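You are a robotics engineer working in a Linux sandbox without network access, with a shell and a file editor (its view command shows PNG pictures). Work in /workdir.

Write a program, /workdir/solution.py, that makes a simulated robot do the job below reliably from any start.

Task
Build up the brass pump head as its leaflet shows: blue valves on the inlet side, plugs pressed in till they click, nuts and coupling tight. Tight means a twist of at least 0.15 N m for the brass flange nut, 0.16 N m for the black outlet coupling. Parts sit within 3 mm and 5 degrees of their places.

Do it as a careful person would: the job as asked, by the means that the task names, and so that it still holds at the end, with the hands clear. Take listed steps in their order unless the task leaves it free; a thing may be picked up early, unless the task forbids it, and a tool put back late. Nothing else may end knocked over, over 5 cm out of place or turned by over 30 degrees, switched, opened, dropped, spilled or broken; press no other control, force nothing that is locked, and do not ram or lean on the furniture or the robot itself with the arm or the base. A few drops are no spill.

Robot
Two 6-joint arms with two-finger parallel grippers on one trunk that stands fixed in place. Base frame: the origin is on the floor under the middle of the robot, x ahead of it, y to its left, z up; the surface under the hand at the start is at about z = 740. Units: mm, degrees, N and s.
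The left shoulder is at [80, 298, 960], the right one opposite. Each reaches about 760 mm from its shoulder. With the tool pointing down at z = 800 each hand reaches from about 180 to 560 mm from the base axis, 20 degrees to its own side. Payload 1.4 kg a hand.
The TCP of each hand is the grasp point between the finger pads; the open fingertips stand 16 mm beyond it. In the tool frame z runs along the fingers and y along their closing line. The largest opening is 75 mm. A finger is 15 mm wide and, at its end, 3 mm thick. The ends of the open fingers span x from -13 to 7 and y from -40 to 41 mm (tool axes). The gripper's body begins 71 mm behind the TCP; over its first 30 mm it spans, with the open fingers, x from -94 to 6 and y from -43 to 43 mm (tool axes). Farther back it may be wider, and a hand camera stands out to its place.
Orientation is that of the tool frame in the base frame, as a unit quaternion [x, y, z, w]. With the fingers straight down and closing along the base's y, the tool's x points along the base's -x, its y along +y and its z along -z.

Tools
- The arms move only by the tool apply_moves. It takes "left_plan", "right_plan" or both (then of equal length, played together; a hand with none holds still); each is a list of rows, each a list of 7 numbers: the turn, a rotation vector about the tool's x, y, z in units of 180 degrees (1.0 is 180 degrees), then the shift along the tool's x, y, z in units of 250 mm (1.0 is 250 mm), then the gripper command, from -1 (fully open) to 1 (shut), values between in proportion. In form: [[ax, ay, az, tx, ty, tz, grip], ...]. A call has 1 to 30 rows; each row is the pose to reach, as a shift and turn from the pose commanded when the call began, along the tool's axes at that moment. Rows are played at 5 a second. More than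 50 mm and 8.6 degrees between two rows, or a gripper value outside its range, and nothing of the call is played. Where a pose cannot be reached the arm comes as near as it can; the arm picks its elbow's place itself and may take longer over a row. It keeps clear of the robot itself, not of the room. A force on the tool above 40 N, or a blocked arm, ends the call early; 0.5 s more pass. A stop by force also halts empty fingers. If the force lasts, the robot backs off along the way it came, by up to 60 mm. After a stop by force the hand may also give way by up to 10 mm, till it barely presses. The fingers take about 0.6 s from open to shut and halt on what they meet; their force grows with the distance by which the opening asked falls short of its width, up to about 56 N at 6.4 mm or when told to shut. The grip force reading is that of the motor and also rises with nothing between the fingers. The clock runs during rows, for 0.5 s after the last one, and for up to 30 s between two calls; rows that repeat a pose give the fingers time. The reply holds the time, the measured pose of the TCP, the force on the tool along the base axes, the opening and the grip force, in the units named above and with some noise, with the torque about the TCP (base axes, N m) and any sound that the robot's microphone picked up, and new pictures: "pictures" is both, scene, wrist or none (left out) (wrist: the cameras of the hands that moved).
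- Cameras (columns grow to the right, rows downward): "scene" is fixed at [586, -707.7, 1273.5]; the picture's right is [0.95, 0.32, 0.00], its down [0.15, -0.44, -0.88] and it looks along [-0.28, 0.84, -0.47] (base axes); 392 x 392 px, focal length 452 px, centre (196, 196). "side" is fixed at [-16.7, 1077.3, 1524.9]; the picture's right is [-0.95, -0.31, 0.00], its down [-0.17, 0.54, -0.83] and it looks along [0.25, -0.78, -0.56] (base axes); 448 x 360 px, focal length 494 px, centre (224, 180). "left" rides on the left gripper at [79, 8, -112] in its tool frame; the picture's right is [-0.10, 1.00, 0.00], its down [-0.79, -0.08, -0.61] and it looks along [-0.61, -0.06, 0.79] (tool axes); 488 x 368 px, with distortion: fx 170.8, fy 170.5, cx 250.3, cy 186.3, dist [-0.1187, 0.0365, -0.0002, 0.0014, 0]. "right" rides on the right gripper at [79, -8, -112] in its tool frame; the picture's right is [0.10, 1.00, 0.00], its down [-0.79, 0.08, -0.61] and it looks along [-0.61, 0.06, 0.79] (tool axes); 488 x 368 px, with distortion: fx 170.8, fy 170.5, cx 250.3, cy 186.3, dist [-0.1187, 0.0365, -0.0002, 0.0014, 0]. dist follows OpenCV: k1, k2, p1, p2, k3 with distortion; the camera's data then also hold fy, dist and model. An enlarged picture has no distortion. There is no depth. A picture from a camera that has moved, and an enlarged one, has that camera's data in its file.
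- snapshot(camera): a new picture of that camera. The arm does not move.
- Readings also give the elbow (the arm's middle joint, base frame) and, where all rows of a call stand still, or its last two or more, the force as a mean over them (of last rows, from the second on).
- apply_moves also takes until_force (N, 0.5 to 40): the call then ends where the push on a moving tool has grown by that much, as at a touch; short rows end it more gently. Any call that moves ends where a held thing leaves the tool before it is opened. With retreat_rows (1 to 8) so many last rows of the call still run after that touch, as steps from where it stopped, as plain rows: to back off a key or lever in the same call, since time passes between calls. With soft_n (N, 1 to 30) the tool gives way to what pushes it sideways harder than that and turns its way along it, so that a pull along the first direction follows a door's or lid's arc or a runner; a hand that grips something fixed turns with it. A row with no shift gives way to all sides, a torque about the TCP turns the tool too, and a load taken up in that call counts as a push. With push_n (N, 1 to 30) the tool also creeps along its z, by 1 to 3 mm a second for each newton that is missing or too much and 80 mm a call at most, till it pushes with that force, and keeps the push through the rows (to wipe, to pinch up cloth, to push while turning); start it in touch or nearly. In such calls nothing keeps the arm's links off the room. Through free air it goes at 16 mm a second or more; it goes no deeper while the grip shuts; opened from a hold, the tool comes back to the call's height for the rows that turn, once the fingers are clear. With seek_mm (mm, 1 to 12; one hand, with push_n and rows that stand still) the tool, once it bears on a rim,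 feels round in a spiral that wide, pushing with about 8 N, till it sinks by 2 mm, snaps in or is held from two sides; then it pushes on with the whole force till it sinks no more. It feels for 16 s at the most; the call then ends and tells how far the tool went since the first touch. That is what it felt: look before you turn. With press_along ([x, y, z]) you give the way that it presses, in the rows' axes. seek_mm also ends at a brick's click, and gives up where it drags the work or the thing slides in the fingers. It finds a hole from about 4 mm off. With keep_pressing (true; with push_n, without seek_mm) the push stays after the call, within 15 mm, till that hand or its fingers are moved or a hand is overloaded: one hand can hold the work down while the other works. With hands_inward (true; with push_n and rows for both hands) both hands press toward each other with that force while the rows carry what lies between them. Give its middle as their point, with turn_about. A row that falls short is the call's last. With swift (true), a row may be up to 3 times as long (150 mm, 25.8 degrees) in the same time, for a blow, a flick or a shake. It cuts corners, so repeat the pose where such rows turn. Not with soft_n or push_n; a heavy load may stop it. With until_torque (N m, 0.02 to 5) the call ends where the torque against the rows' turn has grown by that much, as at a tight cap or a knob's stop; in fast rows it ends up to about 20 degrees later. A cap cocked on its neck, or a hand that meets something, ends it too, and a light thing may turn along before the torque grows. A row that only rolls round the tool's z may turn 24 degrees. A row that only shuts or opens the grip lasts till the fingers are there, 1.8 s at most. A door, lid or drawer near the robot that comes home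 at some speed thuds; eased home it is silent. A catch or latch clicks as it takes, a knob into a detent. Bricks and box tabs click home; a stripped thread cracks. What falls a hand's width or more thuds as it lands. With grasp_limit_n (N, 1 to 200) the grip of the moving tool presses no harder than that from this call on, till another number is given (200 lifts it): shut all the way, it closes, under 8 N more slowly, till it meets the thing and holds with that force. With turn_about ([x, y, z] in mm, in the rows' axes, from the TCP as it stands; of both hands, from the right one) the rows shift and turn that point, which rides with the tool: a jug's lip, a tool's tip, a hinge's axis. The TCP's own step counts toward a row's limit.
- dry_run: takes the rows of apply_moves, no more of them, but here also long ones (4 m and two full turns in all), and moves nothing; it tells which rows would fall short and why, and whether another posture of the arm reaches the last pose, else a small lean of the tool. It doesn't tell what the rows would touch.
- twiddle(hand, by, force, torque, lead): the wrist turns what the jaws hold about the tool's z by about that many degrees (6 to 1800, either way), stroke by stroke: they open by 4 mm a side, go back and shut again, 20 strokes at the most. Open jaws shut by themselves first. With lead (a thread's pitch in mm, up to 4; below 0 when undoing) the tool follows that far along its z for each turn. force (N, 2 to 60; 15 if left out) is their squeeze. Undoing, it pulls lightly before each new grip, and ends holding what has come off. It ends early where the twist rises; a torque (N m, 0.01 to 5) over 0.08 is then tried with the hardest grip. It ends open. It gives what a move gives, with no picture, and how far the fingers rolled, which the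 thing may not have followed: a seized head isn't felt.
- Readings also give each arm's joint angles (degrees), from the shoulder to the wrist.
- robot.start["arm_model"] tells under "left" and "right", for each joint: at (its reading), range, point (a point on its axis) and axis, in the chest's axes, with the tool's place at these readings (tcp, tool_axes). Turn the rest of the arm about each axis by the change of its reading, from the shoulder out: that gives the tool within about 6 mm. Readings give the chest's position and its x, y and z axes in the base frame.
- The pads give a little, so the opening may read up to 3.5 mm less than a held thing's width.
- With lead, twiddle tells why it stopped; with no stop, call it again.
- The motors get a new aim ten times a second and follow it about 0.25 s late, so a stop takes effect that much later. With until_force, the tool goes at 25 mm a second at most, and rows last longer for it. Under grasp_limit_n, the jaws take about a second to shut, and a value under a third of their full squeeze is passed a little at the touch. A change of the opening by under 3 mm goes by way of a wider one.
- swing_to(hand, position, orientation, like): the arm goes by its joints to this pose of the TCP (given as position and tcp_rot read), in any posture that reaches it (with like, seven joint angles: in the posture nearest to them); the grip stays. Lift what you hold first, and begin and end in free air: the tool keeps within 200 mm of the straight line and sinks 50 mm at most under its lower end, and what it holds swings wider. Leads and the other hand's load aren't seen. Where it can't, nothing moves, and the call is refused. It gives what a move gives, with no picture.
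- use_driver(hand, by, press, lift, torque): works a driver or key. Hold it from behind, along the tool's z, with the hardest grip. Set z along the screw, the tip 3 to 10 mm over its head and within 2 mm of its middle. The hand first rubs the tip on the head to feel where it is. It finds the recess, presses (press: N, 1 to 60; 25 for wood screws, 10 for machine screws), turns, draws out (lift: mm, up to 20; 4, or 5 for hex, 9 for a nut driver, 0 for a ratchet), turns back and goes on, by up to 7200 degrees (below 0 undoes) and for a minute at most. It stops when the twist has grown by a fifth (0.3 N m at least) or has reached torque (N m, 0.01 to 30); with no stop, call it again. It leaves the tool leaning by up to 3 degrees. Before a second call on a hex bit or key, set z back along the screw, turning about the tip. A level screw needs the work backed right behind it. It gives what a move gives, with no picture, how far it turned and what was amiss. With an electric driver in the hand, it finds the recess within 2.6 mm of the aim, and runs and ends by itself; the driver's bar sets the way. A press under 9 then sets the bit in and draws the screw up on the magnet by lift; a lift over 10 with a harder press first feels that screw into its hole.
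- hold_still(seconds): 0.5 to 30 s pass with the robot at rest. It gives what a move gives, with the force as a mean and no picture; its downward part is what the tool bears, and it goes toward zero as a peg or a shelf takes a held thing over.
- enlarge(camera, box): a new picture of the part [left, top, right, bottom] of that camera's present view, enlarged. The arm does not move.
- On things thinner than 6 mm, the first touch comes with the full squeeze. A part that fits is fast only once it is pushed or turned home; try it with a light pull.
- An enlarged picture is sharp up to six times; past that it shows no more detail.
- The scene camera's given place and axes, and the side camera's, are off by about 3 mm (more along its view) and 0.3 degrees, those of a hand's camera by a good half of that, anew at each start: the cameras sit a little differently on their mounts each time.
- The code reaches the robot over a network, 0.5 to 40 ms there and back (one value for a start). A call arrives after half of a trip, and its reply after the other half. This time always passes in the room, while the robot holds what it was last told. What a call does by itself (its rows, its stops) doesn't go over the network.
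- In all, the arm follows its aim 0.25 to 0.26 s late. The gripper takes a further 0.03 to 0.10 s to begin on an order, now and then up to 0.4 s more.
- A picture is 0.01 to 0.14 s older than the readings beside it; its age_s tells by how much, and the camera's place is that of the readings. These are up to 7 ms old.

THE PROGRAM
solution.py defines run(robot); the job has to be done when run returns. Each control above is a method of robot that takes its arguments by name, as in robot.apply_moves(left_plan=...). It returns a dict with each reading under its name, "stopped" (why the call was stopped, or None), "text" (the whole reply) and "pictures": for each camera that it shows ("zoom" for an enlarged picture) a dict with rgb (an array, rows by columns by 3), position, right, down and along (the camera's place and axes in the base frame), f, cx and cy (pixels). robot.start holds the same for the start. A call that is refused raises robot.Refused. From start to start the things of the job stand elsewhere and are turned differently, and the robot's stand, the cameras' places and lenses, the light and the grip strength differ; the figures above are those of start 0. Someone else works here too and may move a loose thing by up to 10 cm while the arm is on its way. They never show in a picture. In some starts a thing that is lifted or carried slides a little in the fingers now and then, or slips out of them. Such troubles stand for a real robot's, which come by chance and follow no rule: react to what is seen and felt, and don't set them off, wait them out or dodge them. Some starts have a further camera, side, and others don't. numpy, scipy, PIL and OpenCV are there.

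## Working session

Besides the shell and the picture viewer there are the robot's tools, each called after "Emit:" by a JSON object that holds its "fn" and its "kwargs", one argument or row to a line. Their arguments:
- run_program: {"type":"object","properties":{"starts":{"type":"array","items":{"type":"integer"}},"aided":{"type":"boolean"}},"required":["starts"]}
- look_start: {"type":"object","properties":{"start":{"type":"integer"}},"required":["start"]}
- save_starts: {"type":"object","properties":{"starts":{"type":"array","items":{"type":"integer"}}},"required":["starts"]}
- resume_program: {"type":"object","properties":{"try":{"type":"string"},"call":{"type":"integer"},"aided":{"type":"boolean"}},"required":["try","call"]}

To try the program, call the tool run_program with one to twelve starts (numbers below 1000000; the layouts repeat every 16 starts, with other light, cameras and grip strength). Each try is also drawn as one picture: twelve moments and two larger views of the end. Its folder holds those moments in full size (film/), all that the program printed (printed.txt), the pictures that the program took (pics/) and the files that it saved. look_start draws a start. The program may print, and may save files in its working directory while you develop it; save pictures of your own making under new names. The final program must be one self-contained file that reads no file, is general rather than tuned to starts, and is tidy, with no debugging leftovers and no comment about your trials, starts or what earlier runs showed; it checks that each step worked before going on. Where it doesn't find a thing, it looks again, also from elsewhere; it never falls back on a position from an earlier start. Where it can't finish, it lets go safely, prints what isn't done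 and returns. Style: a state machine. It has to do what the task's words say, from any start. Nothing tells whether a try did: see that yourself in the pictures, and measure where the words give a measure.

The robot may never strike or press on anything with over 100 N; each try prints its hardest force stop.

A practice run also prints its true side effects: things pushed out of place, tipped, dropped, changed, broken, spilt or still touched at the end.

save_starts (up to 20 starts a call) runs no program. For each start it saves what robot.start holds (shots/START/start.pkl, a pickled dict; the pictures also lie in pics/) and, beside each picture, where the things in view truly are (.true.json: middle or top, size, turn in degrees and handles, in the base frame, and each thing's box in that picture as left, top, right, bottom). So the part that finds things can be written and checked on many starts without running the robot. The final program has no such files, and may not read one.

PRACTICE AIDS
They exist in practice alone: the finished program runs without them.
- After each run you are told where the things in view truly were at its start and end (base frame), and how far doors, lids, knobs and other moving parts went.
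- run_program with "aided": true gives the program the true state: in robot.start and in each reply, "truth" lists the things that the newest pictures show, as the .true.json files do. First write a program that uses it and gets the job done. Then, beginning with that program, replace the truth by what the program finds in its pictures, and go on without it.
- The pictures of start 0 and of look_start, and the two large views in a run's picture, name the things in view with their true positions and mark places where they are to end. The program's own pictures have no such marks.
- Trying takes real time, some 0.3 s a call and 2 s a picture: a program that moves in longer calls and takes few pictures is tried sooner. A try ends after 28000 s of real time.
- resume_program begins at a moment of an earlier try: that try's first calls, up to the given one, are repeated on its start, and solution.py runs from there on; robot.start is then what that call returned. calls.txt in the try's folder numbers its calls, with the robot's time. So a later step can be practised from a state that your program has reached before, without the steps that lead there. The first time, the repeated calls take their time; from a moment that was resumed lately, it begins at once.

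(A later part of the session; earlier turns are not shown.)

```bash
cd /workdir && cat src/z_main.py && cat exp/x13.py
```

```text
# ----------------------------------------------------------------------------------------------
# The job as a state machine: each state's method does its work and names the next state
# ----------------------------------------------------------------------------------------------

SURVEY_POINTS = np.array([(x, side * y, 0) for side in (-1, 1)
                          for x, y in ((-140, 90), (130, 90), (130, 265), (-140, 265))])    # round the head
PECKS = np.r_[np.zeros((2, 3)), 1.6 * ring(4), 2.8 * ring(6, 0.3)]    # where a part is tried round its hole
WRIST_FRICTION = 0.38    # N m that are added to a twist, to be sure of it
SNUG = 0.6               # mm over its cover at which a nut waits for the other one, lest the cover tilt
MOST_TRIES = 12          # for one part


class State(Enum):
    FIND_HEAD = auto()
    SURVEY = auto()
    SEARCH = auto()
    CHOOSE = auto()
    APPROACH = auto()
    DRAG = auto()
    GRASP = auto()
    SET_DOWN = auto()
    CARRY = auto()
    ALIGN = auto()
    INSERT = auto()
    RELEASE = auto()
    CHECK = auto()
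    PUSH = auto()
    ENGAGE = auto()
    SCREW = auto()
    REGRIP = auto()
    TIGHTEN = auto()
    RECOVER = auto()
    FINISH = auto()


@dataclass
class Step:
    """One place on the head, and how the work on it has gone so far."""
    kind: Kind
    place: tuple
    pose: Pose = None    # of the part, once it has been offered to its place
    left_at: Pose = None    # of the tool, when it let go
    felt_home: bool = False
    tight: int = 0    # how often it has borne its twist
    tries: int = 0
    mishaps: int = 0
    surveys: int = 0
    pushes: int = 0
    strokes: int = 0
    turns: float = 0.0


class Job:
    def __init__(self, robot):
        self.robot = robot
        self.arms = [Arm(robot, "left"), Arm(robot, "right")]
        self.steps = [Step(kind, place) for kind in KINDS for place in kind.places]
        self.done = []
        self.bench = self.plan = self.held = self.last_seen = None
        self.approaches = self.pecks = 0

    @property
    def step(self):
        return self.steps[0]

    @property
    def kind(self):
        return self.step.kind

    @property
    def seat(self):
        return self.bench.seat(self.kind, self.step.place)

    @property
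    def rim(self):
        return self.seat.shifted((self.kind.rim - self.kind.seat) * Z)

    @property
    def span(self):
        """From the middle of the part to the holes by which it goes on."""
        return STUD_Y * (self.kind is COVERS)

    @property
    def height(self):
        """Of the held part's base over the mat, at its higher end."""
        return (self.arm.tool @ self.held @ np.outer([-self.span, self.span], Y))[:, 2].max() - MAT_Z

    @property
    def proud(self):
        """How far the part on its place stands over its seat."""
        return self.step.pose.p[2] - self.seat.p[2]

    @property
    def home(self):
        """Whether the part on its place is right down; a screwed one has to be tight at the end of its thread."""
        kind, step = self.kind, self.step
        if not kind.twist:
            return self.proud < 1.8 or step.felt_home
        thread_left = min(self.proud, kind.entered - kind.seat - step.turns * kind.pitch)
        return step.tight and thread_left < 0.7 * min(step.tight, 3)

    @property
    def gripping(self):
        return self.arm.opening == 0 and self.kind.width - 4.5 < self.arm.width < self.kind.widest + 2

    def use(self, arm):
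        if arm is not self.arm:
            travel(self.bench, self.arm, self.arm.rest)
            arm.anchor()
        self.arm = arm

    def open_to(self, opening):
        if abs(self.arm.width - opening) > 3:
            self.arm.grip(opening)

    def go_to(self, tool):
        load = NO_LOAD if self.held is None else self.kind.load(self.held)
        travel(self.bench, self.arm, self.arm.calibration.joints(tool), load)

    def rise(self, height):
        self.arm.glide(self.arm.tool.shifted(height * Z))

    def shut(self, limit=200):
        self.arm.grip(0, limit)
        if not self.gripping:
            raise Mishap(f"the fingers didn't close on the {self.kind.name}")

    def let_go(self):
        self.arm.grip(min(self.arm.width + 11, OPEN))
        self.held = None
        self.rise(35)

    def best_lookout(self, point):
        return min(self.arms, key=lambda arm: lookout(self.bench, arm, point)[0])

    def look_down(self, arm, point):
        self.use(arm)
        arm.opening = OPEN
        travel(self.bench, arm, lookout(self.bench, arm, point)[1])
        self.bench.sight(arm, arm.look(self.bench.head @ HEAD.corners))
        self.bench.scan(arm, point, 190)

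    def seating_cost(self, arm, held):
        if abs(held.up[1]) > 0.37:
            return math.inf
        return best_seating(self.bench, arm, self.kind, held, self.step.place)[1]

    def set_down_cost(self, arm, held):
        return best_set_down(self.bench, arm, self.kind, held)[1]

    def plans(self, parts):
        """Ways to go on with one of these parts: to seat it, to set it down better, or to draw it out."""
        bench, spurned = self.bench, self.bench.failed_grips
        for part in (part for part in parts if part.upright):
            yield plan_pick(bench, self.arms, part, self.seating_cost, spurned)
        for part in parts:
            yield plan_pick(bench, self.arms, part, self.set_down_cost, spurned)
        for part in parts:
            yield (plan_drag if self.kind is COVERS else plan_rake)(bench, self.arms, part)

    def watch_part(self, also=np.zeros((0, 3))):
        """Looks how the part sits in the fingers; gives the rest of a picture that also shows these points."""
        arm, shape = self.arm, self.kind.shape
        view = arm.look(np.r_[also, arm.tool @ self.held @ (shape.corners + 14 * unit(shape.corners - shape.middle))])
        prior = arm.mount.inv @ self.held
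        fit = fit_edges(view, shape, prior, prior, spread_about(self.held, PAD, 0.6, [0.5, 0.7, 0.5]))
        note("  held", fit.support, twdeg(prior.twist_to(fit.pose)).round(1))
        best = fit.support + 0.06
        for held, doubt in slides(self.kind, self.held) if fit.support < 0.7 else ():
            slid = fit_shape(view, shape, arm.mount.inv @ held, doubt)
            score = slid.support - 0.01 * max(surprise(held, doubt, arm.mount @ slid.pose) - 4, 0)
            note("    slid", slid.support, twdeg(prior.twist_to(slid.pose)).round(1), score)
            if score > best:
                fit, best = slid, score
        if fit.support > 0.4:
            self.held = arm.mount @ fit.pose
        view.hide(arm.mount.inv @ self.held @ shape.corners, 1.5)
        return view

    def watch_work(self):
        """Looks at the held part and at the head behind it, and tells whether the head was made out."""
        return self.bench.sight(self.arm, self.watch_part(ball(self.rim.p, 60)))

    def see_in_place(self):
        """Looks for the part on its place and notes how it stands; tells whether it is there."""
        kind, step = self.kind, self.step
        if unit(self.arm.tool @ self.arm.mount.p - self.seat.p)[2] > 0.965:    # heights don't show from straight above
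            return False
        view = self.arm.look(np.r_[ball(self.seat @ kind.shape.middle, 55), self.seat @ (1.1 * kind.shape.corners)])
        if view is None:
            return False
        view.screens = [(kind.shape, self.seat)]
        if not self.bench.sight(self.arm, view):
            return False
        view.screens = [(self.bench.built, self.bench.head)]
        lowest = Pose(self.seat.p) @ spin(Z, self.seat.yaw if kind is COVERS else step.pose.yaw)
        guesses = [view.pose.inv @ lowest.shifted(rise * Z) for rise in np.arange(0, kind.rim - kind.seat + 1, 2)]
        doubt = spread([0.3, 0.3, 2], [0.3, 0.3, 15 if kind is NUTS else 0.3])
        fit = max((fit_edges(view, kind.shape, guess, guess, doubt) for guess in guesses), key=lambda fit: fit.support)
        note("  seated", fit.support, fit.count, (self.seat.inv @ view.pose @ fit.pose).p)
        higher = (view.pose @ fit.pose).p[2] - step.pose.p[2]
        if fit.support > 0.45 and (abs(higher) > 3 or not kind.pitch):    # else counted turns are more exact
            step.pose = step.pose.shifted(higher * Z)
        return fit.support > 0.45

    def count_turn(self, start):
        """Notes how far the part has been screwed on since the hand had this heading, and gives that angle."""
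        end = self.plan.heading(self.arm.tool)
        turns = (start - end) / (2 * math.pi)
        self.step.turns += turns
        self.step.pose = Pose(self.seat.p + max(self.proud - turns * self.kind.pitch, 0) * Z) @ spin(Z, end)
        return start - end

    def see_from(self, tool):
        self.go_to(tool)
        return self.see_in_place()

    def find_head(self):
        """Finds the pump head in any camera, if need be after turning the arms, and parks them."""
        for azimuth in (1, 0.3, -0.3, 1):
            cameras = sorted(self.robot.start["pictures"], key=lambda name: name in ("left", "right"))
            head = next(filter(None, (find_head(self.robot, camera) for camera in cameras)), None)
            for arm in self.arms:
                arm.follow([arm.rest * [1 if head else azimuth, 1, 1, 1, 1, 1]])
                arm.anchor()
            if head:
                self.bench = Bench(head)
                return State.SURVEY
        print("The pump head wasn't found.")
        return State.FINISH

    def survey(self):
        """Looks over the whole mat, each time from other points."""
        points = self.bench.head @ (SURVEY_POINTS + 50 * bool(self.step.surveys) * ring(1, 2.4 * self.step.surveys))
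        self.step.surveys += 1
        looks = [(self.best_lookout(point), point) for point in points]
        for arm, point in sorted(looks, key=lambda look: look[0] is not self.arm):
            self.look_down(arm, point)
        return State.CHOOSE

    def search(self):
        """Looks round where the part was last."""
        point = np.r_[self.last_seen[:2], MAT_Z]
        at_hand = math.isfinite(lookout(self.bench, self.arm, point)[0])
        self.look_down(self.arm if at_hand else self.best_lookout(point), point)
        return State.CHOOSE

    def choose(self):
        """Picks the part for the next place."""
        self.bench.build_up((step.kind, step.place) for step in self.done + self.steps[1:] if step.pose is not None)
        if self.steps and self.step.pose is not None:
            return State.ENGAGE
        if not self.steps or self.step.tries >= MOST_TRIES:
            return State.FINISH
        self.step.tries += 1
        self.approaches = self.pecks = 0
        parts = sorted((part for part in self.bench.parts if part.kind is self.kind), key=lambda part: -part.score)
        needed = sum(step.kind is self.kind and step.pose is None for step in self.steps)
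        parts = sorted(parts[:needed], key=lambda part: norm(part.middle - self.seat.p))
        self.plan = next(filter(None, self.plans(parts)), None)
        if self.plan:
            return State.APPROACH
        print(f"No {self.kind.name} can be taken." if parts else f"No loose {self.kind.name} was seen.")
        return State.SURVEY if self.step.surveys < 3 else State.FINISH

    def approach(self):
        """Goes over the part, looks at it again and plans anew."""
        plan, part, bench = self.plan, self.plan.part, self.bench
        self.last_seen = part.middle
        if self.kind is COVERS:
            self.look_down(plan.arm, part.middle)
        else:
            self.use(plan.arm)
            self.open_to(plan.opening)
            for out in (0, 25, 50, 75):
                hover = plan.hover.shifted(out * (X + 0.5 * Z))
                eye = hover @ self.arm.mount.p
                if np.isinf(STAND.cast(eye, unit(part.pose @ part.kind.shape.corners - 10 * X - eye))[0]).all():
                    break
            self.go_to(hover)
            if plan.track is not None or math.pi - hover.tilt > FLATTEST - DEG:
                bench.gauge(self.arm, part)
            bench.scan(self.arm, part.middle, 100)
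        bench.parts = [other for other in bench.parts if other is not part]
        alike = [kind for kind in KINDS if kind.stuffs == self.kind.stuffs]
        part = bench.inspect(self.arm, part.middle, part.heading, alike, expected=True)
        self.plan = next(filter(None, self.plans([part] if part and part.kind is self.kind else [])), None)
        if not self.plan:
            raise Mishap(f"the {self.kind.name} doesn't lie as it did")
        self.approaches += 1
        changed = self.plan.arm is not self.arm or norm(plan.tool.twist_to(self.plan.tool)[3:]) > 35 * DEG
        if changed and self.approaches < 3:
            return State.APPROACH
        return State.GRASP if self.plan.track is None else State.DRAG

    def drag(self):
        """Draws a part along with the tips of the shut fingers, to where it can be taken."""
        self.use(self.plan.arm)
        arm, plan = self.arm, self.plan
        self.open_to(0)
        self.go_to(plan.hover)
        arm.glide(plan.tool.shifted(6 * Z), 0.15, rest=1)
        trim(arm, Pose(HEEL), Pose(plan.tool @ HEEL), 0, 1.5)
        sink(arm, HEEL, 14)
        note("  hooked", arm.tool @ HEEL - plan.tool @ HEEL)
        peek(self.robot, plan.tool @ HEEL, 60)
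        self.bench.parts.remove(plan.part)
        track = np.linspace(plan.track[:-1], plan.track[1:], 2, endpoint=False, axis=1).reshape(-1, 3)
        arm.play(bearing_along(arm, arm.tool.shifted(track - 2 * Z), HEEL, 2 + 1.2 * self.kind.weight))
        note("  dragged", arm.tool @ HEEL - plan.tool @ HEEL, plan.track[-1], np.degrees(arm.lead), arm.force)
        peek(self.robot, self.last_seen + plan.track[-1] / 2, 160)
        arm.glide(arm.tool.shifted(HOVER * way_off(arm.tool)))
        self.last_seen = plan.part.middle + 0.7 * plan.track[-1]
        return State.SEARCH

    def grasp(self):
        """Takes the part and lifts it."""
        self.use(self.plan.arm)
        arm, plan = self.arm, self.plan
        self.open_to(plan.opening)
        self.bench.failed_grips.append(plan.tool)
        off = arm.tool.twist_to(plan.hover)
        if norm(off[:3]) > 5 or norm(off[3:]) > 5 * DEG:
            self.go_to(plan.hover)
        arm.glide(plan.tool, 0.15, rest=1)
        note("  down", arm.tool.p - plan.tool.p)
        self.bench.parts.remove(plan.part)
        self.shut()
        note("  width", arm.width)
        self.bench.failed_grips.pop()
        held = arm.tool.inv @ plan.part.pose
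        self.held = held.shifted(-Y * (held @ self.kind.shape.middle)[1])
        arm.weight = self.kind.weight
        arm.glide(plan.hover)
        self.watch_part()
        return State.CARRY if plan.part.upright else State.SET_DOWN

    def set_down(self):
        """Puts the part on a free spot of the mat, to take it anew."""
        arm = self.arm
        tool, cost = best_set_down(self.bench, arm, self.kind, self.held)
        if not math.isfinite(cost):
            raise Mishap(f"there is no room to put the {self.kind.name} down")
        note("  spot", tool.p, cost, "lean", 180 - tool.tilt / DEG, "tilt", (tool @ self.held).tilt / DEG)
        self.go_to(tool.shifted(HOVER * Z))
        arm.glide(tool.shifted(4 * Z), 0.15)
        sink(arm, PAD.p, arm.tool.p[2] - tool.p[2] + 4)
        note("  set", arm.tool.p - tool.p)
        self.last_seen = arm.tool @ self.held @ self.kind.shape.middle
        self.let_go()
        return State.SEARCH

    def carry(self):
        """Brings the part over its place."""
        if not math.isfinite(self.seating_cost(self.arm, self.held)):
            return State.SET_DOWN
        tool = best_seating(self.bench, self.arm, self.kind, self.held, self.step.place)[0]
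        self.go_to(tool.shifted((self.kind.rim - self.kind.seat + 30) * Z))
        self.watch_work()
        self.arm.heard = ""
        return State.ALIGN

    def align(self):
        """Lowers the part, upright, to just over the rim, and looks closely."""
        yaw = (self.arm.tool @ self.held).yaw
        self.step.pose = Pose(self.rim.p) @ spin(Z, yaw - wrap(yaw - self.seat.yaw, math.pi) * bool(self.span))
        self.arm.glide(self.step.pose.shifted((6 + self.span / 30) * Z) @ self.held.inv, 0.15, rest=1)
        if not self.watch_work():
            raise Mishap(f"the head doesn't show behind the {self.kind.name}")
        return State.INSERT

    def insert(self):
        """Lets the part sink in lightly; if it doesn't go in, it is lifted for another try.

        A plug is aimed at the top of its valve, swayed into the port and pressed till it clicks.
        """
        arm, kind = self.arm, self.kind
        goal = self.rim.shifted(PECKS[self.pecks] + 6 * (kind is PLUGS) * Z)
        if trim(arm, self.held, goal, self.span, 0.8):
            sink(arm, self.held.p, MAT_Z + self.height - goal.p[2] + 11)
            outward = unit((goal.p - arm.chain.foot) * (X + Y))
            for way in [outward, np.cross(Z, outward)] * (kind is PLUGS):
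                if self.height > kind.rim - 3.3:
                    sway(arm, self.held.p, way)
        note("  peck", self.pecks, (arm.tool @ self.held).p - self.rim.p, np.degrees((arm.tool @ self.held).up[:2]),
             self.span * wrap((arm.tool @ self.held).yaw - self.rim.yaw, math.pi), self.height - kind.rim)
        centred = norm(((arm.tool @ self.held).p - self.rim.p)[:2]) < 6
        if centred and kind.entered + 3 < self.height < kind.rim - 3.3:
            arm.glide(arm.tool.shifted((kind.entered - 3 - self.height) * Z), 0.1, rest=1)
            note("  in", self.height - kind.entered)
        if centred and self.height < min(kind.entered + 4, kind.rim - 3.3):
            self.step.pose = self.step.pose.shifted((kind.entered - kind.rim) * Z)
            if kind is not PLUGS or press(arm, self.held.p, 19):
                return State.RELEASE
        self.pecks += 1
        if self.pecks == len(PECKS):
            raise Mishap(f"the {kind.name} doesn't go in")
        self.rise(kind.rim + 16 - self.height)
        return State.ALIGN

    def release(self):
        """Lets go of the part in its place; a cover is nudged till it has sunk."""
        arm = self.arm
        if self.kind is COVERS:
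            arm.grip(self.kind.width + 6)
            self.held, self.step.left_at = None, arm.tool
            sway = np.outer([13, -13, 13, 0], arm.tool.R[:, 1] * (X + Y))
            arm.follow(arm.calibration.joints(arm.tool.shifted(sway)), 0.15)
        self.let_go()
        return State.CHECK

    def check(self):
        """Looks whether the part is where it belongs."""
        kind, step = self.kind, self.step
        if not (self.see_in_place() or any(map(self.see_from, vantages(self.bench, self.arm, kind, step.place)))):
            step.pose, self.last_seen = None, self.seat.p
            raise Mishap(f"the {kind.name} isn't in its place")
        if not self.home:
            return State.ENGAGE if kind.twist else State.PUSH
        self.done.append(self.steps.pop(0))
        return State.CHOOSE

    def push(self):
        """Presses on a part that stands proud, with the shut fingers."""
        arm = self.arm
        self.step.pushes += 1
        if self.step.pushes > 6:
            return State.FINISH
        if self.step.left_at is not None and self.step.pushes % 3:
            self.open_to(self.kind.width + 13)
            self.go_to(self.step.left_at.shifted(30 * Z))
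            arm.glide(self.step.left_at, 0.15, rest=1)
            return State.RELEASE
        arm.grip(0)
        arm.heard = ""
        arm.glide(arm.tool.shifted(self.step.pose.p + (self.kind.shape.height + 5) * Z - arm.tool @ (TIP * Z)), 0.15)
        sink(arm, TIP * Z, 8 + self.proud)
        press(arm, TIP * Z, 22 if self.kind is PLUGS else 7)
        self.step.felt_home = (arm.tool @ (TIP * Z))[2] < self.seat.p[2] + self.kind.shape.height + 1.5
        note("  felt", (arm.tool @ (TIP * Z))[2] - self.seat.p[2] - self.kind.shape.height, 180 - arm.tool.tilt / DEG)
        self.rise(35)
        arm.grip(OPEN / 2)
        return State.CHECK

    def engage(self):
        """Puts the open fingers round the part that is to be screwed on."""
        self.plan = plan_strokes(self.bench, self.arms, self.kind, self.step.place)
        if not self.plan:
            raise Mishap(f"there is no room to turn the {self.kind.name}")
        note("  strokes", self.plan.arm.side, np.degrees([self.plan.lean, self.plan.first, self.plan.last]), self.plan.cost)
        self.use(self.plan.arm)
        self.open_to(self.kind.widest + 16)
        heading = self.plan.start(self.step.pose)
        self.go_to(self.plan.tool(self.step.pose, heading).shifted(30 * Z))
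        self.see_in_place()
        self.arm.glide(self.plan.tool(self.step.pose, heading), 0.15, rest=1)
        return State.SCREW

    def screw(self):
        """Makes one stroke, with a grip that slips before the thread is harmed."""
        arm, step, strokes = self.arm, self.step, self.plan
        step.strokes += 1
        if step.strokes > 100 or step.turns > 16 or step.tight > 5:
            return State.FINISH
        too_high = arm.tool.p[2] - strokes.tool(step.pose, strokes.first).p[2]
        if too_high > 2.5:
            sink(arm, PAD.p, too_high)
        self.shut(30)
        start = strokes.heading(arm.tool)
        note("  start", (arm.tool.p - strokes.tool(step.pose, start).p).round(1), arm.width)
        waits = any(other.kind is NUTS and other.place[0] == step.place[0] and other.pose is None
                    for other in self.steps)
        to_go = 2 * math.pi * (self.proud - SNUG * waits) / self.kind.pitch
        resisted = to_go < 10 * DEG or stroke(arm, step.pose.p, min(start - strokes.last, to_go), self.kind.pitch)
        arrived = self.count_turn(start) > to_go - 10 * DEG
        note("  stroke", step.strokes, resisted, step.turns * 360, (arm.tool.p - strokes.tool(step.pose, step.pose.yaw).p).round(1), arm.width, arm.torque)
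        if waits and arrived:
            self.let_go()
            self.steps.insert(1, self.steps.pop(0))
            return State.CHOOSE
        return State.TIGHTEN if resisted or arrived else State.REGRIP

    def regrip(self):
        """Opens and swings back for the next stroke, with a look at the part's height now and then."""
        arm, step, strokes = self.arm, self.step, self.plan
        arm.grip(self.kind.widest + 16)
        headings = np.linspace(strokes.heading(arm.tool), strokes.start(step.pose), 20)
        arm.follow(arm.calibration.joints(strokes.tool(step.pose, headings)), 0.95)
        if step.strokes % 5 == 0:
            self.see_in_place()
        return State.SCREW

    def tighten(self):
        """Draws the part tight; if it turns freely after all, the strokes go on."""
        arm = self.arm
        self.shut()
        start = self.plan.heading(arm.tool)
        tight = wrench(arm, self.step.pose.p, start - self.plan.last, self.kind.twist + WRIST_FRICTION)
        arm.play([arm.q + BALANCE])
        self.count_turn(start)
        note("  tight", tight, self.step.turns * 360, self.proud)
        if not tight:
            return State.REGRIP
        self.step.tight += 1
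        self.let_go()
        return State.CHECK

    def recover(self):
        """Gets the hand clear after a mishap, and finds out how things stand."""
        if not self.steps or self.bench is None or self.step.mishaps >= 2 * MOST_TRIES:
            return State.FINISH
        self.step.mishaps += 1
        if self.held is not None and self.gripping:
            self.step.pose = None
            self.rise(30)
            return State.SET_DOWN
        if self.held is not None:
            self.held, self.last_seen = None, self.arm.tool.p
        if self.arm.opening == 0 and self.arm.width > 3:
            self.let_go()
        else:
            self.rise(30)
        if self.step.pose is not None:
            self.arm.grip(OPEN / 2)
            return State.CHECK
        return State.SURVEY if self.last_seen is None else State.SEARCH

    def finish(self):
        """Lets go of whatever is held where it rests, parks the arm and reports."""
        for kind in KINDS:
            missing = sum(step.kind is kind for step in self.steps)
            if missing:
                print(f"Not done: {missing} x {kind.name}")
        if not self.steps:
            print("The pump head is built up.")
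        if self.held is not None:
            sink(self.arm, PAD.p, self.height)
        if self.bench is not None:
            self.let_go()
            travel(self.bench, self.arm, self.arm.rest)
        return None


def run(robot):
    job, state = Job(robot), State.FIND_HEAD
    while state is not None:
        try:
            state = getattr(job, state.name.lower())()
        except (Mishap, robot.Refused, ValueError) as trouble:
            print(f"{state.name}: {trouble}")
            state = None if state is State.FINISH else State.RECOVER
CAP=420
_init=Job.__init__
def _i(j,r):
    _init(j,r); j.steps=[s for s in j.steps if s.kind is NUTS][::-1]
Job.__init__=_i
_FULL=Shape(HEAD.solids+[s.moved(np.r_[p,k.seat]) for k in (COVERS,NUTS) for p in k.places[:3] for s in k.shape.solids])
_things=Bench.things
def _t(b,but=None):
    r=_things(b,but); r[1]=(_FULL,b.head); return r
Bench.things=_t
_plans=Job.plans
def _p(j,parts):
    if not hasattr(j,'far'): j.far=max(parts,key=lambda p:p.middle[0]).middle
    if j.last_seen is not None: j.far=j.last_seen
    part=min(parts,key=lambda p:norm(p.middle-j.far),default=None)
    for p in _plans(j,[part] if part else []):
        if p and p.track is not None: note('  rake',p.cost,np.degrees(p.arm.calibration.joints(p.tool)).round(),180-p.tool.tilt/DEG,p.track[-1])
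        yield p
Job.plans=_p
def _c(j): print('got it'); return None
Job.insert=_c
```

```bash
cd /workdir && cat src/g_bench.py src/h_plan.py
```

```text
# ----------------------------------------------------------------------------------------------
# The bench: the head as built so far, the loose parts, and a map of where the mat is clear
# ----------------------------------------------------------------------------------------------

CELL = 2.0
LIKELY = 0.56    # the score from which a part is believed in


def level_grid(xs, ys, z):
    return np.stack(np.meshgrid(xs, ys, z), -1)[:, :, 0]


GRID = level_grid(np.arange(-400, 400, CELL), np.arange(-500, 500, CELL), 0.0)


def morph(mask, operation, radius):
    disc = cv2.getStructuringElement(cv2.MORPH_ELLIPSE, (2 * round(radius / CELL) + 1,) * 2)
    return cv2.morphologyEx(mask.astype(np.uint8), operation, disc) > 0


def signed_distance(mask):
    outside, inside = (cv2.distanceTransform(m.astype(np.uint8), cv2.DIST_L2, 5) for m in (~mask, mask))
    return CELL * np.clip(outside - inside, -500, 500)


def find_head(robot, camera):
    """The head's pose from the brass that a camera sees; None if it doesn't show there."""
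    lens = robot.snapshot(camera=camera)["pictures"][camera]
    tint = mat_hue(hues(lens["rgb"]))
    view = View(robot.enlarge(camera=camera, box=[0, 0, *lens["rgb"].shape[1::-1]])["pictures"]["zoom"], tint)
    cells = level_grid(np.arange(200, 800, 4.0), np.arange(-500, 500, 4.0), MAT_Z + 40)
    row, column, shown = view.index(view.pixels(view.pose.inv @ cells))
    brass = cv2.GaussianBlur(view.stuff[row, column, BRASS] * shown, (0, 0), 12, borderType=cv2.BORDER_CONSTANT)
    for _ in range(3):
        peak = cells.reshape(-1, 3)[brass.argmax()]
        brass[norm(cells - peak, axis=2) < 120] = 0
        frame = picture_box(lens, camera_pose(lens).inv @ ball(peak, 190))
        if frame is None:
            continue
        view = View(robot.enlarge(camera=camera, box=frame)["pictures"]["zoom"], tint)
        guesses = (Pose(peak - 40 * Z) @ spin(Z, yaw * DEG) for yaw in range(0, 360, 40))
        fit = max((fit_shape(view, HEAD, *view.expect(guess, spread([20, 20, 0.1], [0.05, 0.05, 15])))
                   for guess in guesses), key=lambda f: f.support)
        if fit.support > 0.62:
            head = view.pose @ fit.pose
            return Pose([*head.p[:2], MAT_Z]) @ spin(Z, head.yaw)
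    return None


class Bench:
    def __init__(self, head):
        self.head, self.built, self.parts, self.failed_grips = head, HEAD, [], []
        self.clear = (head @ GRID)[..., 0] < STAND_FRONT + 20
        self.bare = np.zeros_like(self.clear)
        self.to_low = self.to_tall = signed_distance(self.bare)

    def seat(self, kind, place):
        return self.head @ Pose([*place, kind.seat])

    def build_up(self, fitted):
        added = [solid.moved(np.r_[place, kind.seat]) for kind, place in fitted for solid in kind.shape.solids]
        self.built = Shape(HEAD.solids + added)

    def things(self, but=None):
        return [(STAND, Pose()), (self.built, self.head)] + [(p.kind.shape, p.pose) for p in self.parts if p is not but]

    def sight(self, arm, view):
        """Calibrates the arm on the head as its picture shows it; tells whether that worked."""
        if view is None:
            return False
        fit = fit_shape(view, self.built, *view.expect(self.head, spread(0.05, 0.02)))
        if fit.support < 0.52 or fit.count < 150:
            return False
        arm.learn(view, fit, self.head)
        return True

    def gauge(self, arm, part):
        """Calibrates the arm on a loose part, which rests on the mat even if it has been moved."""
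        view, doubt = self.close_view(arm, part.middle, 45), part.doubt(8, 15)
        fit = view and fit_shape(view, part.kind.shape, *view.expect(part.pose, doubt))
        note("  gauge", fit and fit.support, fit and (view.pose @ fit.pose).p - part.pose.p)
        if fit and fit.support > 0.6:
            arm.learn(view, fit, part.pose, doubt)
            note("  gauged", (view.pose @ fit.pose).p - part.pose.p)

    def close_view(self, arm, point, radius):
        """An enlarged picture round a point, without what the robot's own stand hides."""
        view = arm.look(ball(point, radius), 60)
        if view is not None:
            ahead = [(x, point[1] + y, 857) for x in (STAND_FRONT - 60, STAND_FRONT) for y in range(-200, 201, 20)]
            ahead = view.pose.inv @ np.array(ahead)
            ahead = ahead[unit(ahead)[:, 2] > 0.2]
            if len(ahead) > 2:
                view.hide(ahead, 0.0)
        return view

    def inspect(self, arm, point, heading, kinds, expected=False):
        """Looks closely at a point and notes the part that lies there, if any."""
        view = self.close_view(arm, point, 115 if COVERS in kinds else 42)
        part = view and identify(view, point, heading, kinds)
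        if not part or part.score < LIKELY - 0.1 * (expected and norm(part.middle - point) < 8):
            return None
        self.parts = [other for other in self.parts if norm(other.middle - part.middle) > 16] + [part]
        return part

    def _covered(self, view, things):
        """The cells that these things hide in a picture."""
        mask, eye = np.zeros(GRID.shape[:2], np.uint8), self.head.inv @ view.pose.p
        for shape, pose in things:
            for solid in shape.solids:
                corners = self.head.inv @ pose @ solid.corners
                if corners[:, 2].max() < eye[2] - 10:
                    cells = (eye + (corners - eye) * eye[2] / (eye[2] - corners[:, 2:]) - GRID[0, 0]) / CELL
                    cv2.fillConvexPoly(mask, cv2.convexHull(np.rint(cells[:, :2]).astype(np.int32)), 1)
        return morph(mask, cv2.MORPH_DILATE, 4)

    def _gone(self, view, part):
        pose = view.pose.inv @ part.pose
        points, stuff = probes(part.kind.shape, pose, 200)
        row, column, shown = view.index(view.pixels(pose @ points[(stuff != MAT) & (stuff != ANY)]))
        return (view.stuff[row, column, MAT] * shown).sum() > 0.6 * len(shown)

    def scan(self, arm, centre, radius):
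        """Brings the parts and the map up to date round a point."""
        view = self.close_view(arm, centre, radius)
        if view is None:
            return
        self.parts = [p for p in self.parts if norm(p.middle - centre) > radius or not self._gone(view, p)]
        cells = self.head @ GRID
        row, column, shown = view.index(view.pixels(view.pose.inv @ cells))
        stuff = view.stuff[row, column]
        mat = shown & (stuff[..., MAT] > 0.5)
        odd = shown & ~mat & ~self._covered(view, self.things())
        odd &= ~morph(morph(odd, cv2.MORPH_ERODE, 35), cv2.MORPH_DILATE, 39) & (stuff[..., WOOD] < 0.5)
        count, labels = cv2.connectedComponents(morph(odd, cv2.MORPH_OPEN, 4).astype(np.uint8))
        for blob in (labels == k for k in range(1, count)):
            middle, size, angle = cv2.minAreaRect(cells[blob][:, :2].astype(np.float32))
            point = view.on_level(view.pixels(view.pose.inv @ np.r_[middle, MAT_Z]), MAT_Z + 11)
            look = stuff[blob].mean(0)
            kinds = [k for k in KINDS if (k is COVERS) == (max(size) > 110) and look[list(k.stuffs)].sum() > 0.15]
            if kinds and blob.sum() > 24 and norm(point - centre) < radius:
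                self.inspect(arm, point, (angle + 90 * (size[0] > size[1])) * DEG, kinds)
        self.clear &= ~morph(shown & (stuff[..., WOOD] > 0.5), cv2.MORPH_OPEN, 2)
        self.clear |= mat | self._covered(view, self.things()[1:])
        self.bare |= mat
        self._chart()

    def _chart(self):
        """Whatever isn't clear is taken for low clutter, or for a tall, sloping thing where it is wide."""
        tall = morph(morph(~self.clear, cv2.MORPH_OPEN, 35), cv2.MORPH_DILATE, 16) & ~self.clear
        self.to_tall = signed_distance(morph(tall, cv2.MORPH_CLOSE, 25))
        self.to_low = signed_distance(morph(~self.clear, cv2.MORPH_OPEN, 2))

    def clutter(self, points):
        """How far the low and the tall clutter are from points, seen from above."""
        at = np.rint((self.head.inv @ points - GRID[0, 0])[..., 1::-1] / CELL).astype(int)
        at = tuple(np.moveaxis(np.clip(at, 0, np.array(GRID.shape[:2]) - 1), -1, 0))
        return self.to_low[at], self.to_tall[at]

    def gaps(self, centres, radii, but=None):
        """How far each ball of a stack of clouds is from known things, from clutter and from the mat."""
        known = np.min([shape.gaps(pose.inv @ centres, radii) for shape, pose in self.things(but)], 0)
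        height = centres[..., 2] - MAT_Z
        low, tall = self.clutter(centres)
        clutter = np.minimum(np.maximum(low, height - 14), np.maximum(0.85 * tall + 0.53 * height, height - 170))
        return known, np.minimum(clutter - radii, FAR), height - radii

    def room(self, points, but=None):
        """How far points are from anything on the mat, seen from above."""
        low, tall = self.clutter(points)
        level = (points * (X + Y) + (MAT_Z + 8) * Z).reshape(-1, 1, 3)
        known = np.min([shape.gaps(pose.inv @ level, np.array([FAR])) for shape, pose in self.things(but)[1:]], 0) + FAR
        return np.minimum(np.minimum(low, tall - 30), known.reshape(low.shape))

    def free_spots(self, radius):
        """Points of the mat with nothing within this radius."""
        bare = morph(morph(self.bare, cv2.MORPH_CLOSE, 4), cv2.MORPH_ERODE, radius)
        spots = self.head @ GRID[::12, ::12][bare[::12, ::12]]
        return spots[(self.room(spots) > radius) & (spots[:, 0] > STAND_FRONT + 80)]
# ----------------------------------------------------------------------------------------------
# Planning: poses of the tool are tried by the hundred, and rated for reach and room
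# ----------------------------------------------------------------------------------------------

PAD = Pose((0, 0, TIP - 5))    # the point between the fingertips that is put on a part
HOVER = 45.0
LEANS = np.array([-36, -24, -12, 0, 10, 20, 30, 40, 50]) * DEG
FLATTEST = 54 * DEG    # the lean at which the hand's camera just clears the mat
HEEL = np.array([-7, 0, TIP])    # the back corner of the fingertips
ARCHES = [size * DEG * np.array(arch) for size in (0, 3, 6, 10, 15, 20, 27, 35)
          for arch in ((0, -1, 0, 1, 0, 0), (0, -0.6, -0.8, 1.1, 0, 0), (0, 0.2, -1.5, 0.8, 0, 0))][2:]


def tool_turn(heading, lean, side=0.0):
    """The fingers point down, but for a lean towards the heading and one across it."""
    return spin(Z, heading) @ spin(X, side + 0 * lean) @ spin(Y, math.pi - lean)


def dip(lean):
    """How far the fingertips reach below the pad's point."""
    return 7 * abs(np.sin(lean)) + 5 * np.cos(lean)


def upright_grip(kind, heading, lean):
    """The tool's pose on an upright part, counted from the middle of its base."""
    return Pose(np.multiply.outer(kind.tip + dip(lean), Z)) @ tool_turn(heading, lean) @ PAD.inv


def grips(part):
    """Poses in which the tool can take a part, with a cost for each."""
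    kind = part.kind
    if kind is COVERS:
        heading, lean, side, along = combinations(part.heading + np.array([-90, 90]) * DEG, LEANS[1:-1],
                                                  np.array([0, -7, 7, -14, 14, -20, 20]) * DEG, (0, -22, 22))
        turned, pads = tool_turn(heading, lean, side), part.pose @ (kind.shape.middle + np.outer(along, Y))
        closing = turned.R[:, :, 1]
        askew = np.arcsin(abs(closing @ part.pose.up))
        sunk = np.minimum(pads[:, 2] - MAT_Z - 0.8 - dip(lean) - 25 * abs(np.sin(side)), 5)
        bite = dip(lean) + 4 + sunk - 15 * np.sin(askew)
        cost = 3 * lean ** 2 + 8 * askew + abs(along) / 15 + np.maximum(7 - bite, 0)
        tools = Pose(pads - sunk[:, None] * (Z - closing * closing[:, 2:])) @ turned @ PAD.inv
        return tools, np.where((bite > 2.5) & (askew < 24 * DEG), cost, np.inf)
    sides = 2 if part.lying else kind.sides
    heading, lean = combinations(part.heading * (sides != ROUND) + np.arange(sides) * 2 * math.pi / sides,
                                 np.r_[LEANS, FLATTEST])
    if part.lying:
        point = part.pose @ (Z * min(kind.tip + 7, kind.shape.height - 4))
        height = np.maximum(point[2], MAT_Z + 2 + dip(lean))
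    else:
        point, tip = part.middle, kind.tip if part.upright else max(3, kind.shape.height - 17)
        height = point[2] - kind.shape.middle[2] + dip(lean) + tip
    tools = Pose(point * (X + Y) + np.outer(height, Z)) @ tool_turn(heading, lean) @ PAD.inv
    return tools, abs(lean) + 4 * (lean == FLATTEST)


def slides(kind, held):
    """Where a part may have got to between the fingers: guesses, each with its covariance."""
    if kind is not COVERS:
        return [(held, spread_about(held, PAD, [3, 0.6, 3], [0.7, 6, 0.7]))]
    pivot = Pose(held @ kind.shape.middle, held.R)
    guesses = [pivot @ spin(axis, angle * DEG) @ pivot.inv @ held
               for axis, angle in ((X, 0), (X, -12), (X, 12), (Y, -24), (Y, 24))]
    return [(guess, spread_about(guess, pivot, [0.8, 4, 4], [4, 4, 1.2])) for guess in guesses]


def way_off(tools):
    """How fingers leave what is between them: along their pads, upwards, and outwards near the stand."""
    way = Z + np.multiply.outer(np.clip((STAND_FRONT + 50 - tools.p[..., 0]) / 55, 0, 1), X)
    return way - tools.R[..., 1] * (way * tools.R[..., 1]).sum(-1, keepdims=True)


def posture_cost(q):
    """Grows towards the ends of the joints' ranges, and above all as the arm comes straight."""
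    cost = (2 * np.exp(-slack(q).clip(0) / (6 * DEG)) + 3 * np.exp((35 * DEG - q[..., ELBOW]) / (12 * DEG))
            + q[..., SIDE] ** 2)
    return np.where((slack(q) > 2.5 * DEG) & (q[..., ELBOW] > 33 * DEG), cost, np.inf)


def rate(bench, arm, tools, opening, rises, but=None, way=Z):
    """The cost of each pose in a stack, also when it is raised along way; inf where it can't be had."""
    q = np.array([arm.calibration.joints(tools.shifted(rise * way)) for rise in rises])
    cost = posture_cost(q).max(0)
    for level in q:
        k = np.flatnonzero(np.isfinite(cost))
        if len(k):
            centres, radii = arm_balls(arm, level[k], opening)
            known, clutter, mat = bench.gaps(centres, radii, but)
            clutter += 12 * (but is not None and but.kind is COVERS)    # its rack may be touched
            nearest = np.minimum(np.minimum(known, clutter).clip(-5), np.where(radii > 4, mat, FAR).clip(0))
            cost[k] += (np.sqrt(radii) * np.exp(-nearest / (2 + radii / 8))).sum(1) / 3
            cost[k[(np.minimum(known, mat) < 0.3 + radii / 8).any(1) | ~allowed(arm, level[k], opening)]] = np.inf
    return cost


def best_landing(bench, arm, kind, tools, rise, extra=0.0):
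    """Of these poses for letting go of a part, the best and its cost."""
    cost = rate(bench, arm, tools, kind.width + 10, (0, rise / 2, rise)) + extra
    cost += 0.2 * abs(arm.calibration.joints(tools)[:, ROLL]) + 0.5 * (math.pi - tools.tilt)
    return tools[cost.argmin()], cost.min()


def best_seating(bench, arm, kind, held, place):
    """The tool's best pose with a held part at its seat, and the cost."""
    sides = 2 if kind is COVERS else ROUND
    tools = bench.seat(kind, place) @ spin(Z, np.arange(sides) * 2 * math.pi / sides) @ held.inv
    deepest = kind.seat - 1.5 if kind is PLUGS else kind.entered
    tool, cost = best_landing(bench, arm, kind, tools.shifted((deepest - kind.seat) * Z), kind.rim - deepest + 35)
    return tool.shifted((kind.seat - deepest) * Z), cost


def best_set_down(bench, arm, kind, held):
    """The tool's best pose for standing a held part on the mat, or else for laying it there, and the cost."""
    spots = bench.free_spots(kind.widest / 2 + 28)
    if not len(spots):
        return None, math.inf
    handy = abs(norm((spots - arm.chain.foot)[:, :2], axis=1) - 360) + 0.4 * norm(spots - bench.head.p, axis=1)
    spot, heading, tilt, off = combinations(np.argsort(handy)[:40 if kind is COVERS else 12:2],
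                                            np.arange(0, 360, 30) * DEG,
                                            np.array([0] if kind is COVERS else [0, -90, 90]) * DEG,
                                            [0] if kind is COVERS else np.linspace(-0.44, 0.44, 5))
    turned = tool_turn(heading, math.atan2(-held.up[0], -held.up[2]) + tilt + off * kind.toppling)
    fingertips = np.concatenate(gripper_pieces(kind.width)[:2]) + 2 * Z
    lowest = (turned @ np.r_[held @ kind.shape.corners, fingertips])[..., 2].min(1)
    tools = turned.shifted(spots[spot] - (turned @ held @ kind.shape.middle) * (X + Y) - np.outer(lowest, Z))
    top_outwards = ((turned @ held).up * unit(spots[spot] - arm.chain.foot)).sum(1)
    roomy = bench.room(tools @ kind.load(held)[:, :3]).min(1) > kind.widest / 2 + 10
    return best_landing(bench, arm, kind, tools, HOVER,
                        np.where(roomy, 7 * abs(off) + (tilt != 0) * (40 + 3 * top_outwards), np.inf))


@dataclass
class Plan:
    arm: Arm
    part: Part
    tool: Pose
    opening: float
    cost: float
    track: np.ndarray = None    # where a dragged part is led, counted from where it is met

    @property
    def hover(self):
        return self.tool.shifted(HOVER * way_off(self.tool))


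def plan_pick(bench, arms, part, onward, spurned):
    """The best way to take a part, or None.

    onward(arm, held) is the cost of what follows; poses like the spurned ones are avoided.
    """
    opening, plans = max(part.kind.width, part.kind.widest - 4) + 13, []
    tools, own_cost = grips(part)
    for tool in spurned:
        own_cost = own_cost + 5 * (norm(tools.twist_to(tool) * np.repeat([1, 1 / DEG], 3), axis=1) < 18)
    for arm in arms:
        cost = own_cost + rate(bench, arm, tools, opening, (0, 15, HOVER), part, way_off(tools))
        cost += 0.5 * np.sqrt(abs(arm.calibration.joints(tools.shifted(HOVER * Z)) - arm.q).max(1))
        tried = set()
        for k in np.argsort(cost)[:np.isfinite(cost).sum()]:
            held = tools[k].inv @ part.pose
            hold = tuple(np.round(held.up, 1))
            if hold not in tried and len(tried) < 50 and all(cost[k] + 2 < plan.cost for plan in plans):
                tried.add(hold)
                plans.append(Plan(arm, part, tools[k], opening, cost[k] + onward(arm, held)))
    return cheapest(plans)


def cheapest(plans):
    return min((plan for plan in plans if math.isfinite(plan.cost)), key=lambda plan: plan.cost, default=None)


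def trail(track, axis):
    """Points along a cover, for each point of a track along which it is dragged by one hole."""
    tail, points = track[0] - 112 * axis, []
    for hole in track:
        axis = unit(hole - tail)
        tail = hole - 112 * axis
        points.append(hole - np.outer(np.linspace(0, 2 * STUD_Y, 9), axis))
    return np.array(points)


def plan_drag(bench, arms, part):
    """How a fingertip in one of its holes can drag a cover to where it can be taken; or None."""
    share, plans = np.linspace(0, 1, 13), []
    for end, ahead, aside in zip(*combinations((-1, 1), (70, 120, 170), (-75, -40, 0, 40, 75))):
        axis, hole = unit(end * part.pose.R[:, 1] * (X + Y)), part.pose @ (0, end * STUD_Y, 8)
        track = np.outer(share, ahead * axis) + np.outer(share ** 3, aside * np.cross(Z, axis))
        swept = trail(hole + track, axis)
        tight = (bench.room(swept, part) - 16).clip(-20, 0)
        before, after = np.maximum(STAND_FRONT + 58 - swept[[0, -1], 4, 0], 0)
        cost = ahead / 100 - tight.mean() * 4 - tight[-1].sum() / 3 + after / 3 + 20 * (after > before)
        for arm, heading in zip(*combinations(arms, np.array([-90, -30, 0, 30, 90]) * DEG)) if cost < 45 else ():
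            tool = Pose(hole) @ tool_turn(heading, -22 * DEG) @ Pose(-HEEL)
            reach = rate(bench, arm, tool.shifted(track), 0, (0, HOVER), part, way_off(tool)).max()
            plans.append(Plan(arm, part, tool, 0, cost + reach / 2 + heading ** 2, track))
    return cheapest(plans)


def plan_rake(bench, arms, part):
    """How the fingers, laid aslant over a part that is too far off, can rake it nearer; or None."""
    top, plans = np.r_[part.middle[:2], (part.pose @ part.kind.shape.corners)[:, 2].max()], []
    swing, slant, roll, beyond = combinations(np.arange(-36, 37, 6) * DEG, np.arange(48, 73, 4) * DEG,
                                              np.outer((-1, 1), (50, 58, 66, 74, 82, 100)).ravel() * DEG, (-3, 1, 5, 9))
    corner = Pose(np.c_[7 * np.sign(np.cos(roll)), -3 * np.sign(roll), TIP + 0 * roll])
    for arm in arms:
        outward = math.atan2(*(top - arm.chain.foot)[1::-1])
        tools = (Pose(top + np.outer(beyond, spin(Z, outward) @ X))
                 @ tool_turn(outward + swing, slant) @ spin(Z, roll) @ corner.inv)
        own_cost = rate(bench, arm, tools, 0, (0, HOVER), part, way_off(tools)) + 2 * abs(swing) - 3 * beyond
        best = np.argsort(own_cost)[:60]
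        for askew, length in zip(*combinations(np.array([-30, -15, 0, 15, 30]) * DEG, (25, 50, 75))):
            way, along = spin(Z, outward + askew) @ -X, np.linspace(0, length, 7)
            tight = (bench.room(top + np.outer(along, way), part) - part.kind.widest / 2 - 8).clip(-20, 0)
            level, slipped = (rate(bench, arm, tools[best].shifted(-drop * Z), 0, along[::2], part, way)
                              for drop in (0, 8))
            taking = rate(bench, arm, grips(part)[0], part.kind.widest + 9, (length - 14, length), part, way).min()
            cost = (own_cost[best] + level + np.minimum(slipped, 12) + min(taking, 12)
                    + 4 * abs(askew) - length / 10 - tight.sum())
            plans.append(Plan(arm, part, tools[best[cost.argmin()]], 0, cost.min(), np.outer(along, way)))
    return cheapest(plans)


@dataclass
class Strokes:
    """How a part is screwed on: with this lean, from the first heading clockwise to the last."""
    arm: Arm
    kind: Kind
    lean: float
    first: float
    last: float
    cost: float

    def heading(self, tool):
        middle = (self.first + self.last) / 2
        return middle + wrap(math.atan2(-tool.R[0, 1], tool.R[1, 1]) - middle)

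    def start(self, part):
        """The heading near the first at which the pads meet the part's flats."""
        return self.first + 8 * DEG - (self.first + 8 * DEG - part.yaw) % (2 * math.pi / self.kind.sides)

    def tool(self, part, heading):
        return upright_grip(self.kind, heading, self.lean).shifted(part.p + 1.1 * Z)


def plan_strokes(bench, arms, kind, place):
    """The best strokes on a part at its place, or None."""
    base, plans = bench.seat(kind, place).p, []
    for arm in arms:
        headings = math.atan2(*(base - arm.chain.foot)[1::-1]) + np.arange(130, -131, -5) * DEG
        for lean in LEANS[LEANS >= 0]:
            tools = upright_grip(kind, headings, lean).shifted(base)
            cost = rate(bench, arm, tools, kind.widest + 9, (0, kind.entered - kind.seat, 30))
            for length in (6, 12, 18, 24, 36) if kind.sides == ROUND else (12, 24, 36):
                spans = np.lib.stride_tricks.sliding_window_view(cost, length + 1).mean(1)
                k = spans.argmin()
                plans.append(Strokes(arm, kind, lean, headings[k], headings[k + length],
                                     spans[k] + 2 * lean + 40 / length + 0.3 * arm.resting))
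    return cheapest(plans)


def vantages(bench, arm, kind, place):
    """Poses of the tool from which its camera looks aslant at a place, the handiest first."""
    heading, lean = combinations(np.arange(0, 360, 45) * DEG, np.array([0, 20, 40]) * DEG)
    above = bench.seat(kind, place).p + (kind.rim - kind.seat + 32) * Z
    tools = upright_grip(kind, heading + lean, lean).shifted(above)
    cost = rate(bench, arm, tools, arm.width, (0,)) + 2 * abs(arm.calibration.joints(tools) - arm.q).max(1)
    return [tools[k] for k in np.argsort(cost)[:3] if math.isfinite(cost[k])]


def lookout(bench, arm, point):
    """The cost and the posture of looking down on a point of the mat from well above all things."""
    heading, lean, out = combinations(np.arange(-90, 91, 15) * DEG, np.arange(-10, 51, 10) * DEG, (0, 40, 80))
    outward = math.atan2(*(point - arm.chain.foot)[1::-1])
    tools = (Pose(point + np.outer(out, X)) @ tool_turn(outward + heading, lean)
             @ Pose(np.outer(-215 / np.cos(lean), Z) - 20 * X))
    behind = point - 35 * X
    cost = (rate(bench, arm, tools, OPEN, (0,)) / 4 + abs(lean) + 0.2 * abs(heading) + out / 100
            + 2 * np.isfinite(STAND.cast(behind, unit(tools @ arm.mount.p - behind))[0]))
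    return cost.min() + norm(point - arm.chain.foot) / 2000, arm.calibration.joints(tools[cost.argmin()])


def travel(bench, arm, goal, load=NO_LOAD):
    """Goes to a posture over the lowest arch that keeps clear."""
    share = np.linspace(0, 1, 41)[:, None]
    direct = arm.q + (goal - arm.q) * share ** 2 * (3 - 2 * share)
    best, least = None, -6.0
    for arch in ARCHES:
        path = np.clip(direct + arch * np.sin(math.pi * share).clip(0) ** 0.7, LOWEST + 2 * DEG, HIGHEST - 2 * DEG)
        gaps = np.min(bench.gaps(*arm_balls(arm, path, max(arm.width, arm.opening), load)), 0)
        spare = (gaps - np.minimum(np.minimum(gaps[0] + 80 * share, gaps[-1] + 80 - 80 * share) - 4, 16)).min()
        spare -= 4 * (not allowed(arm, path[3:-3], max(arm.width, arm.opening)).all())
        if spare > least:
            best, least = path, spare
        if spare >= 0:
            break
    if best is None:
        raise Mishap(f"the {arm.side} arm finds no clear way")
    arm.follow(best, rest=1)
```

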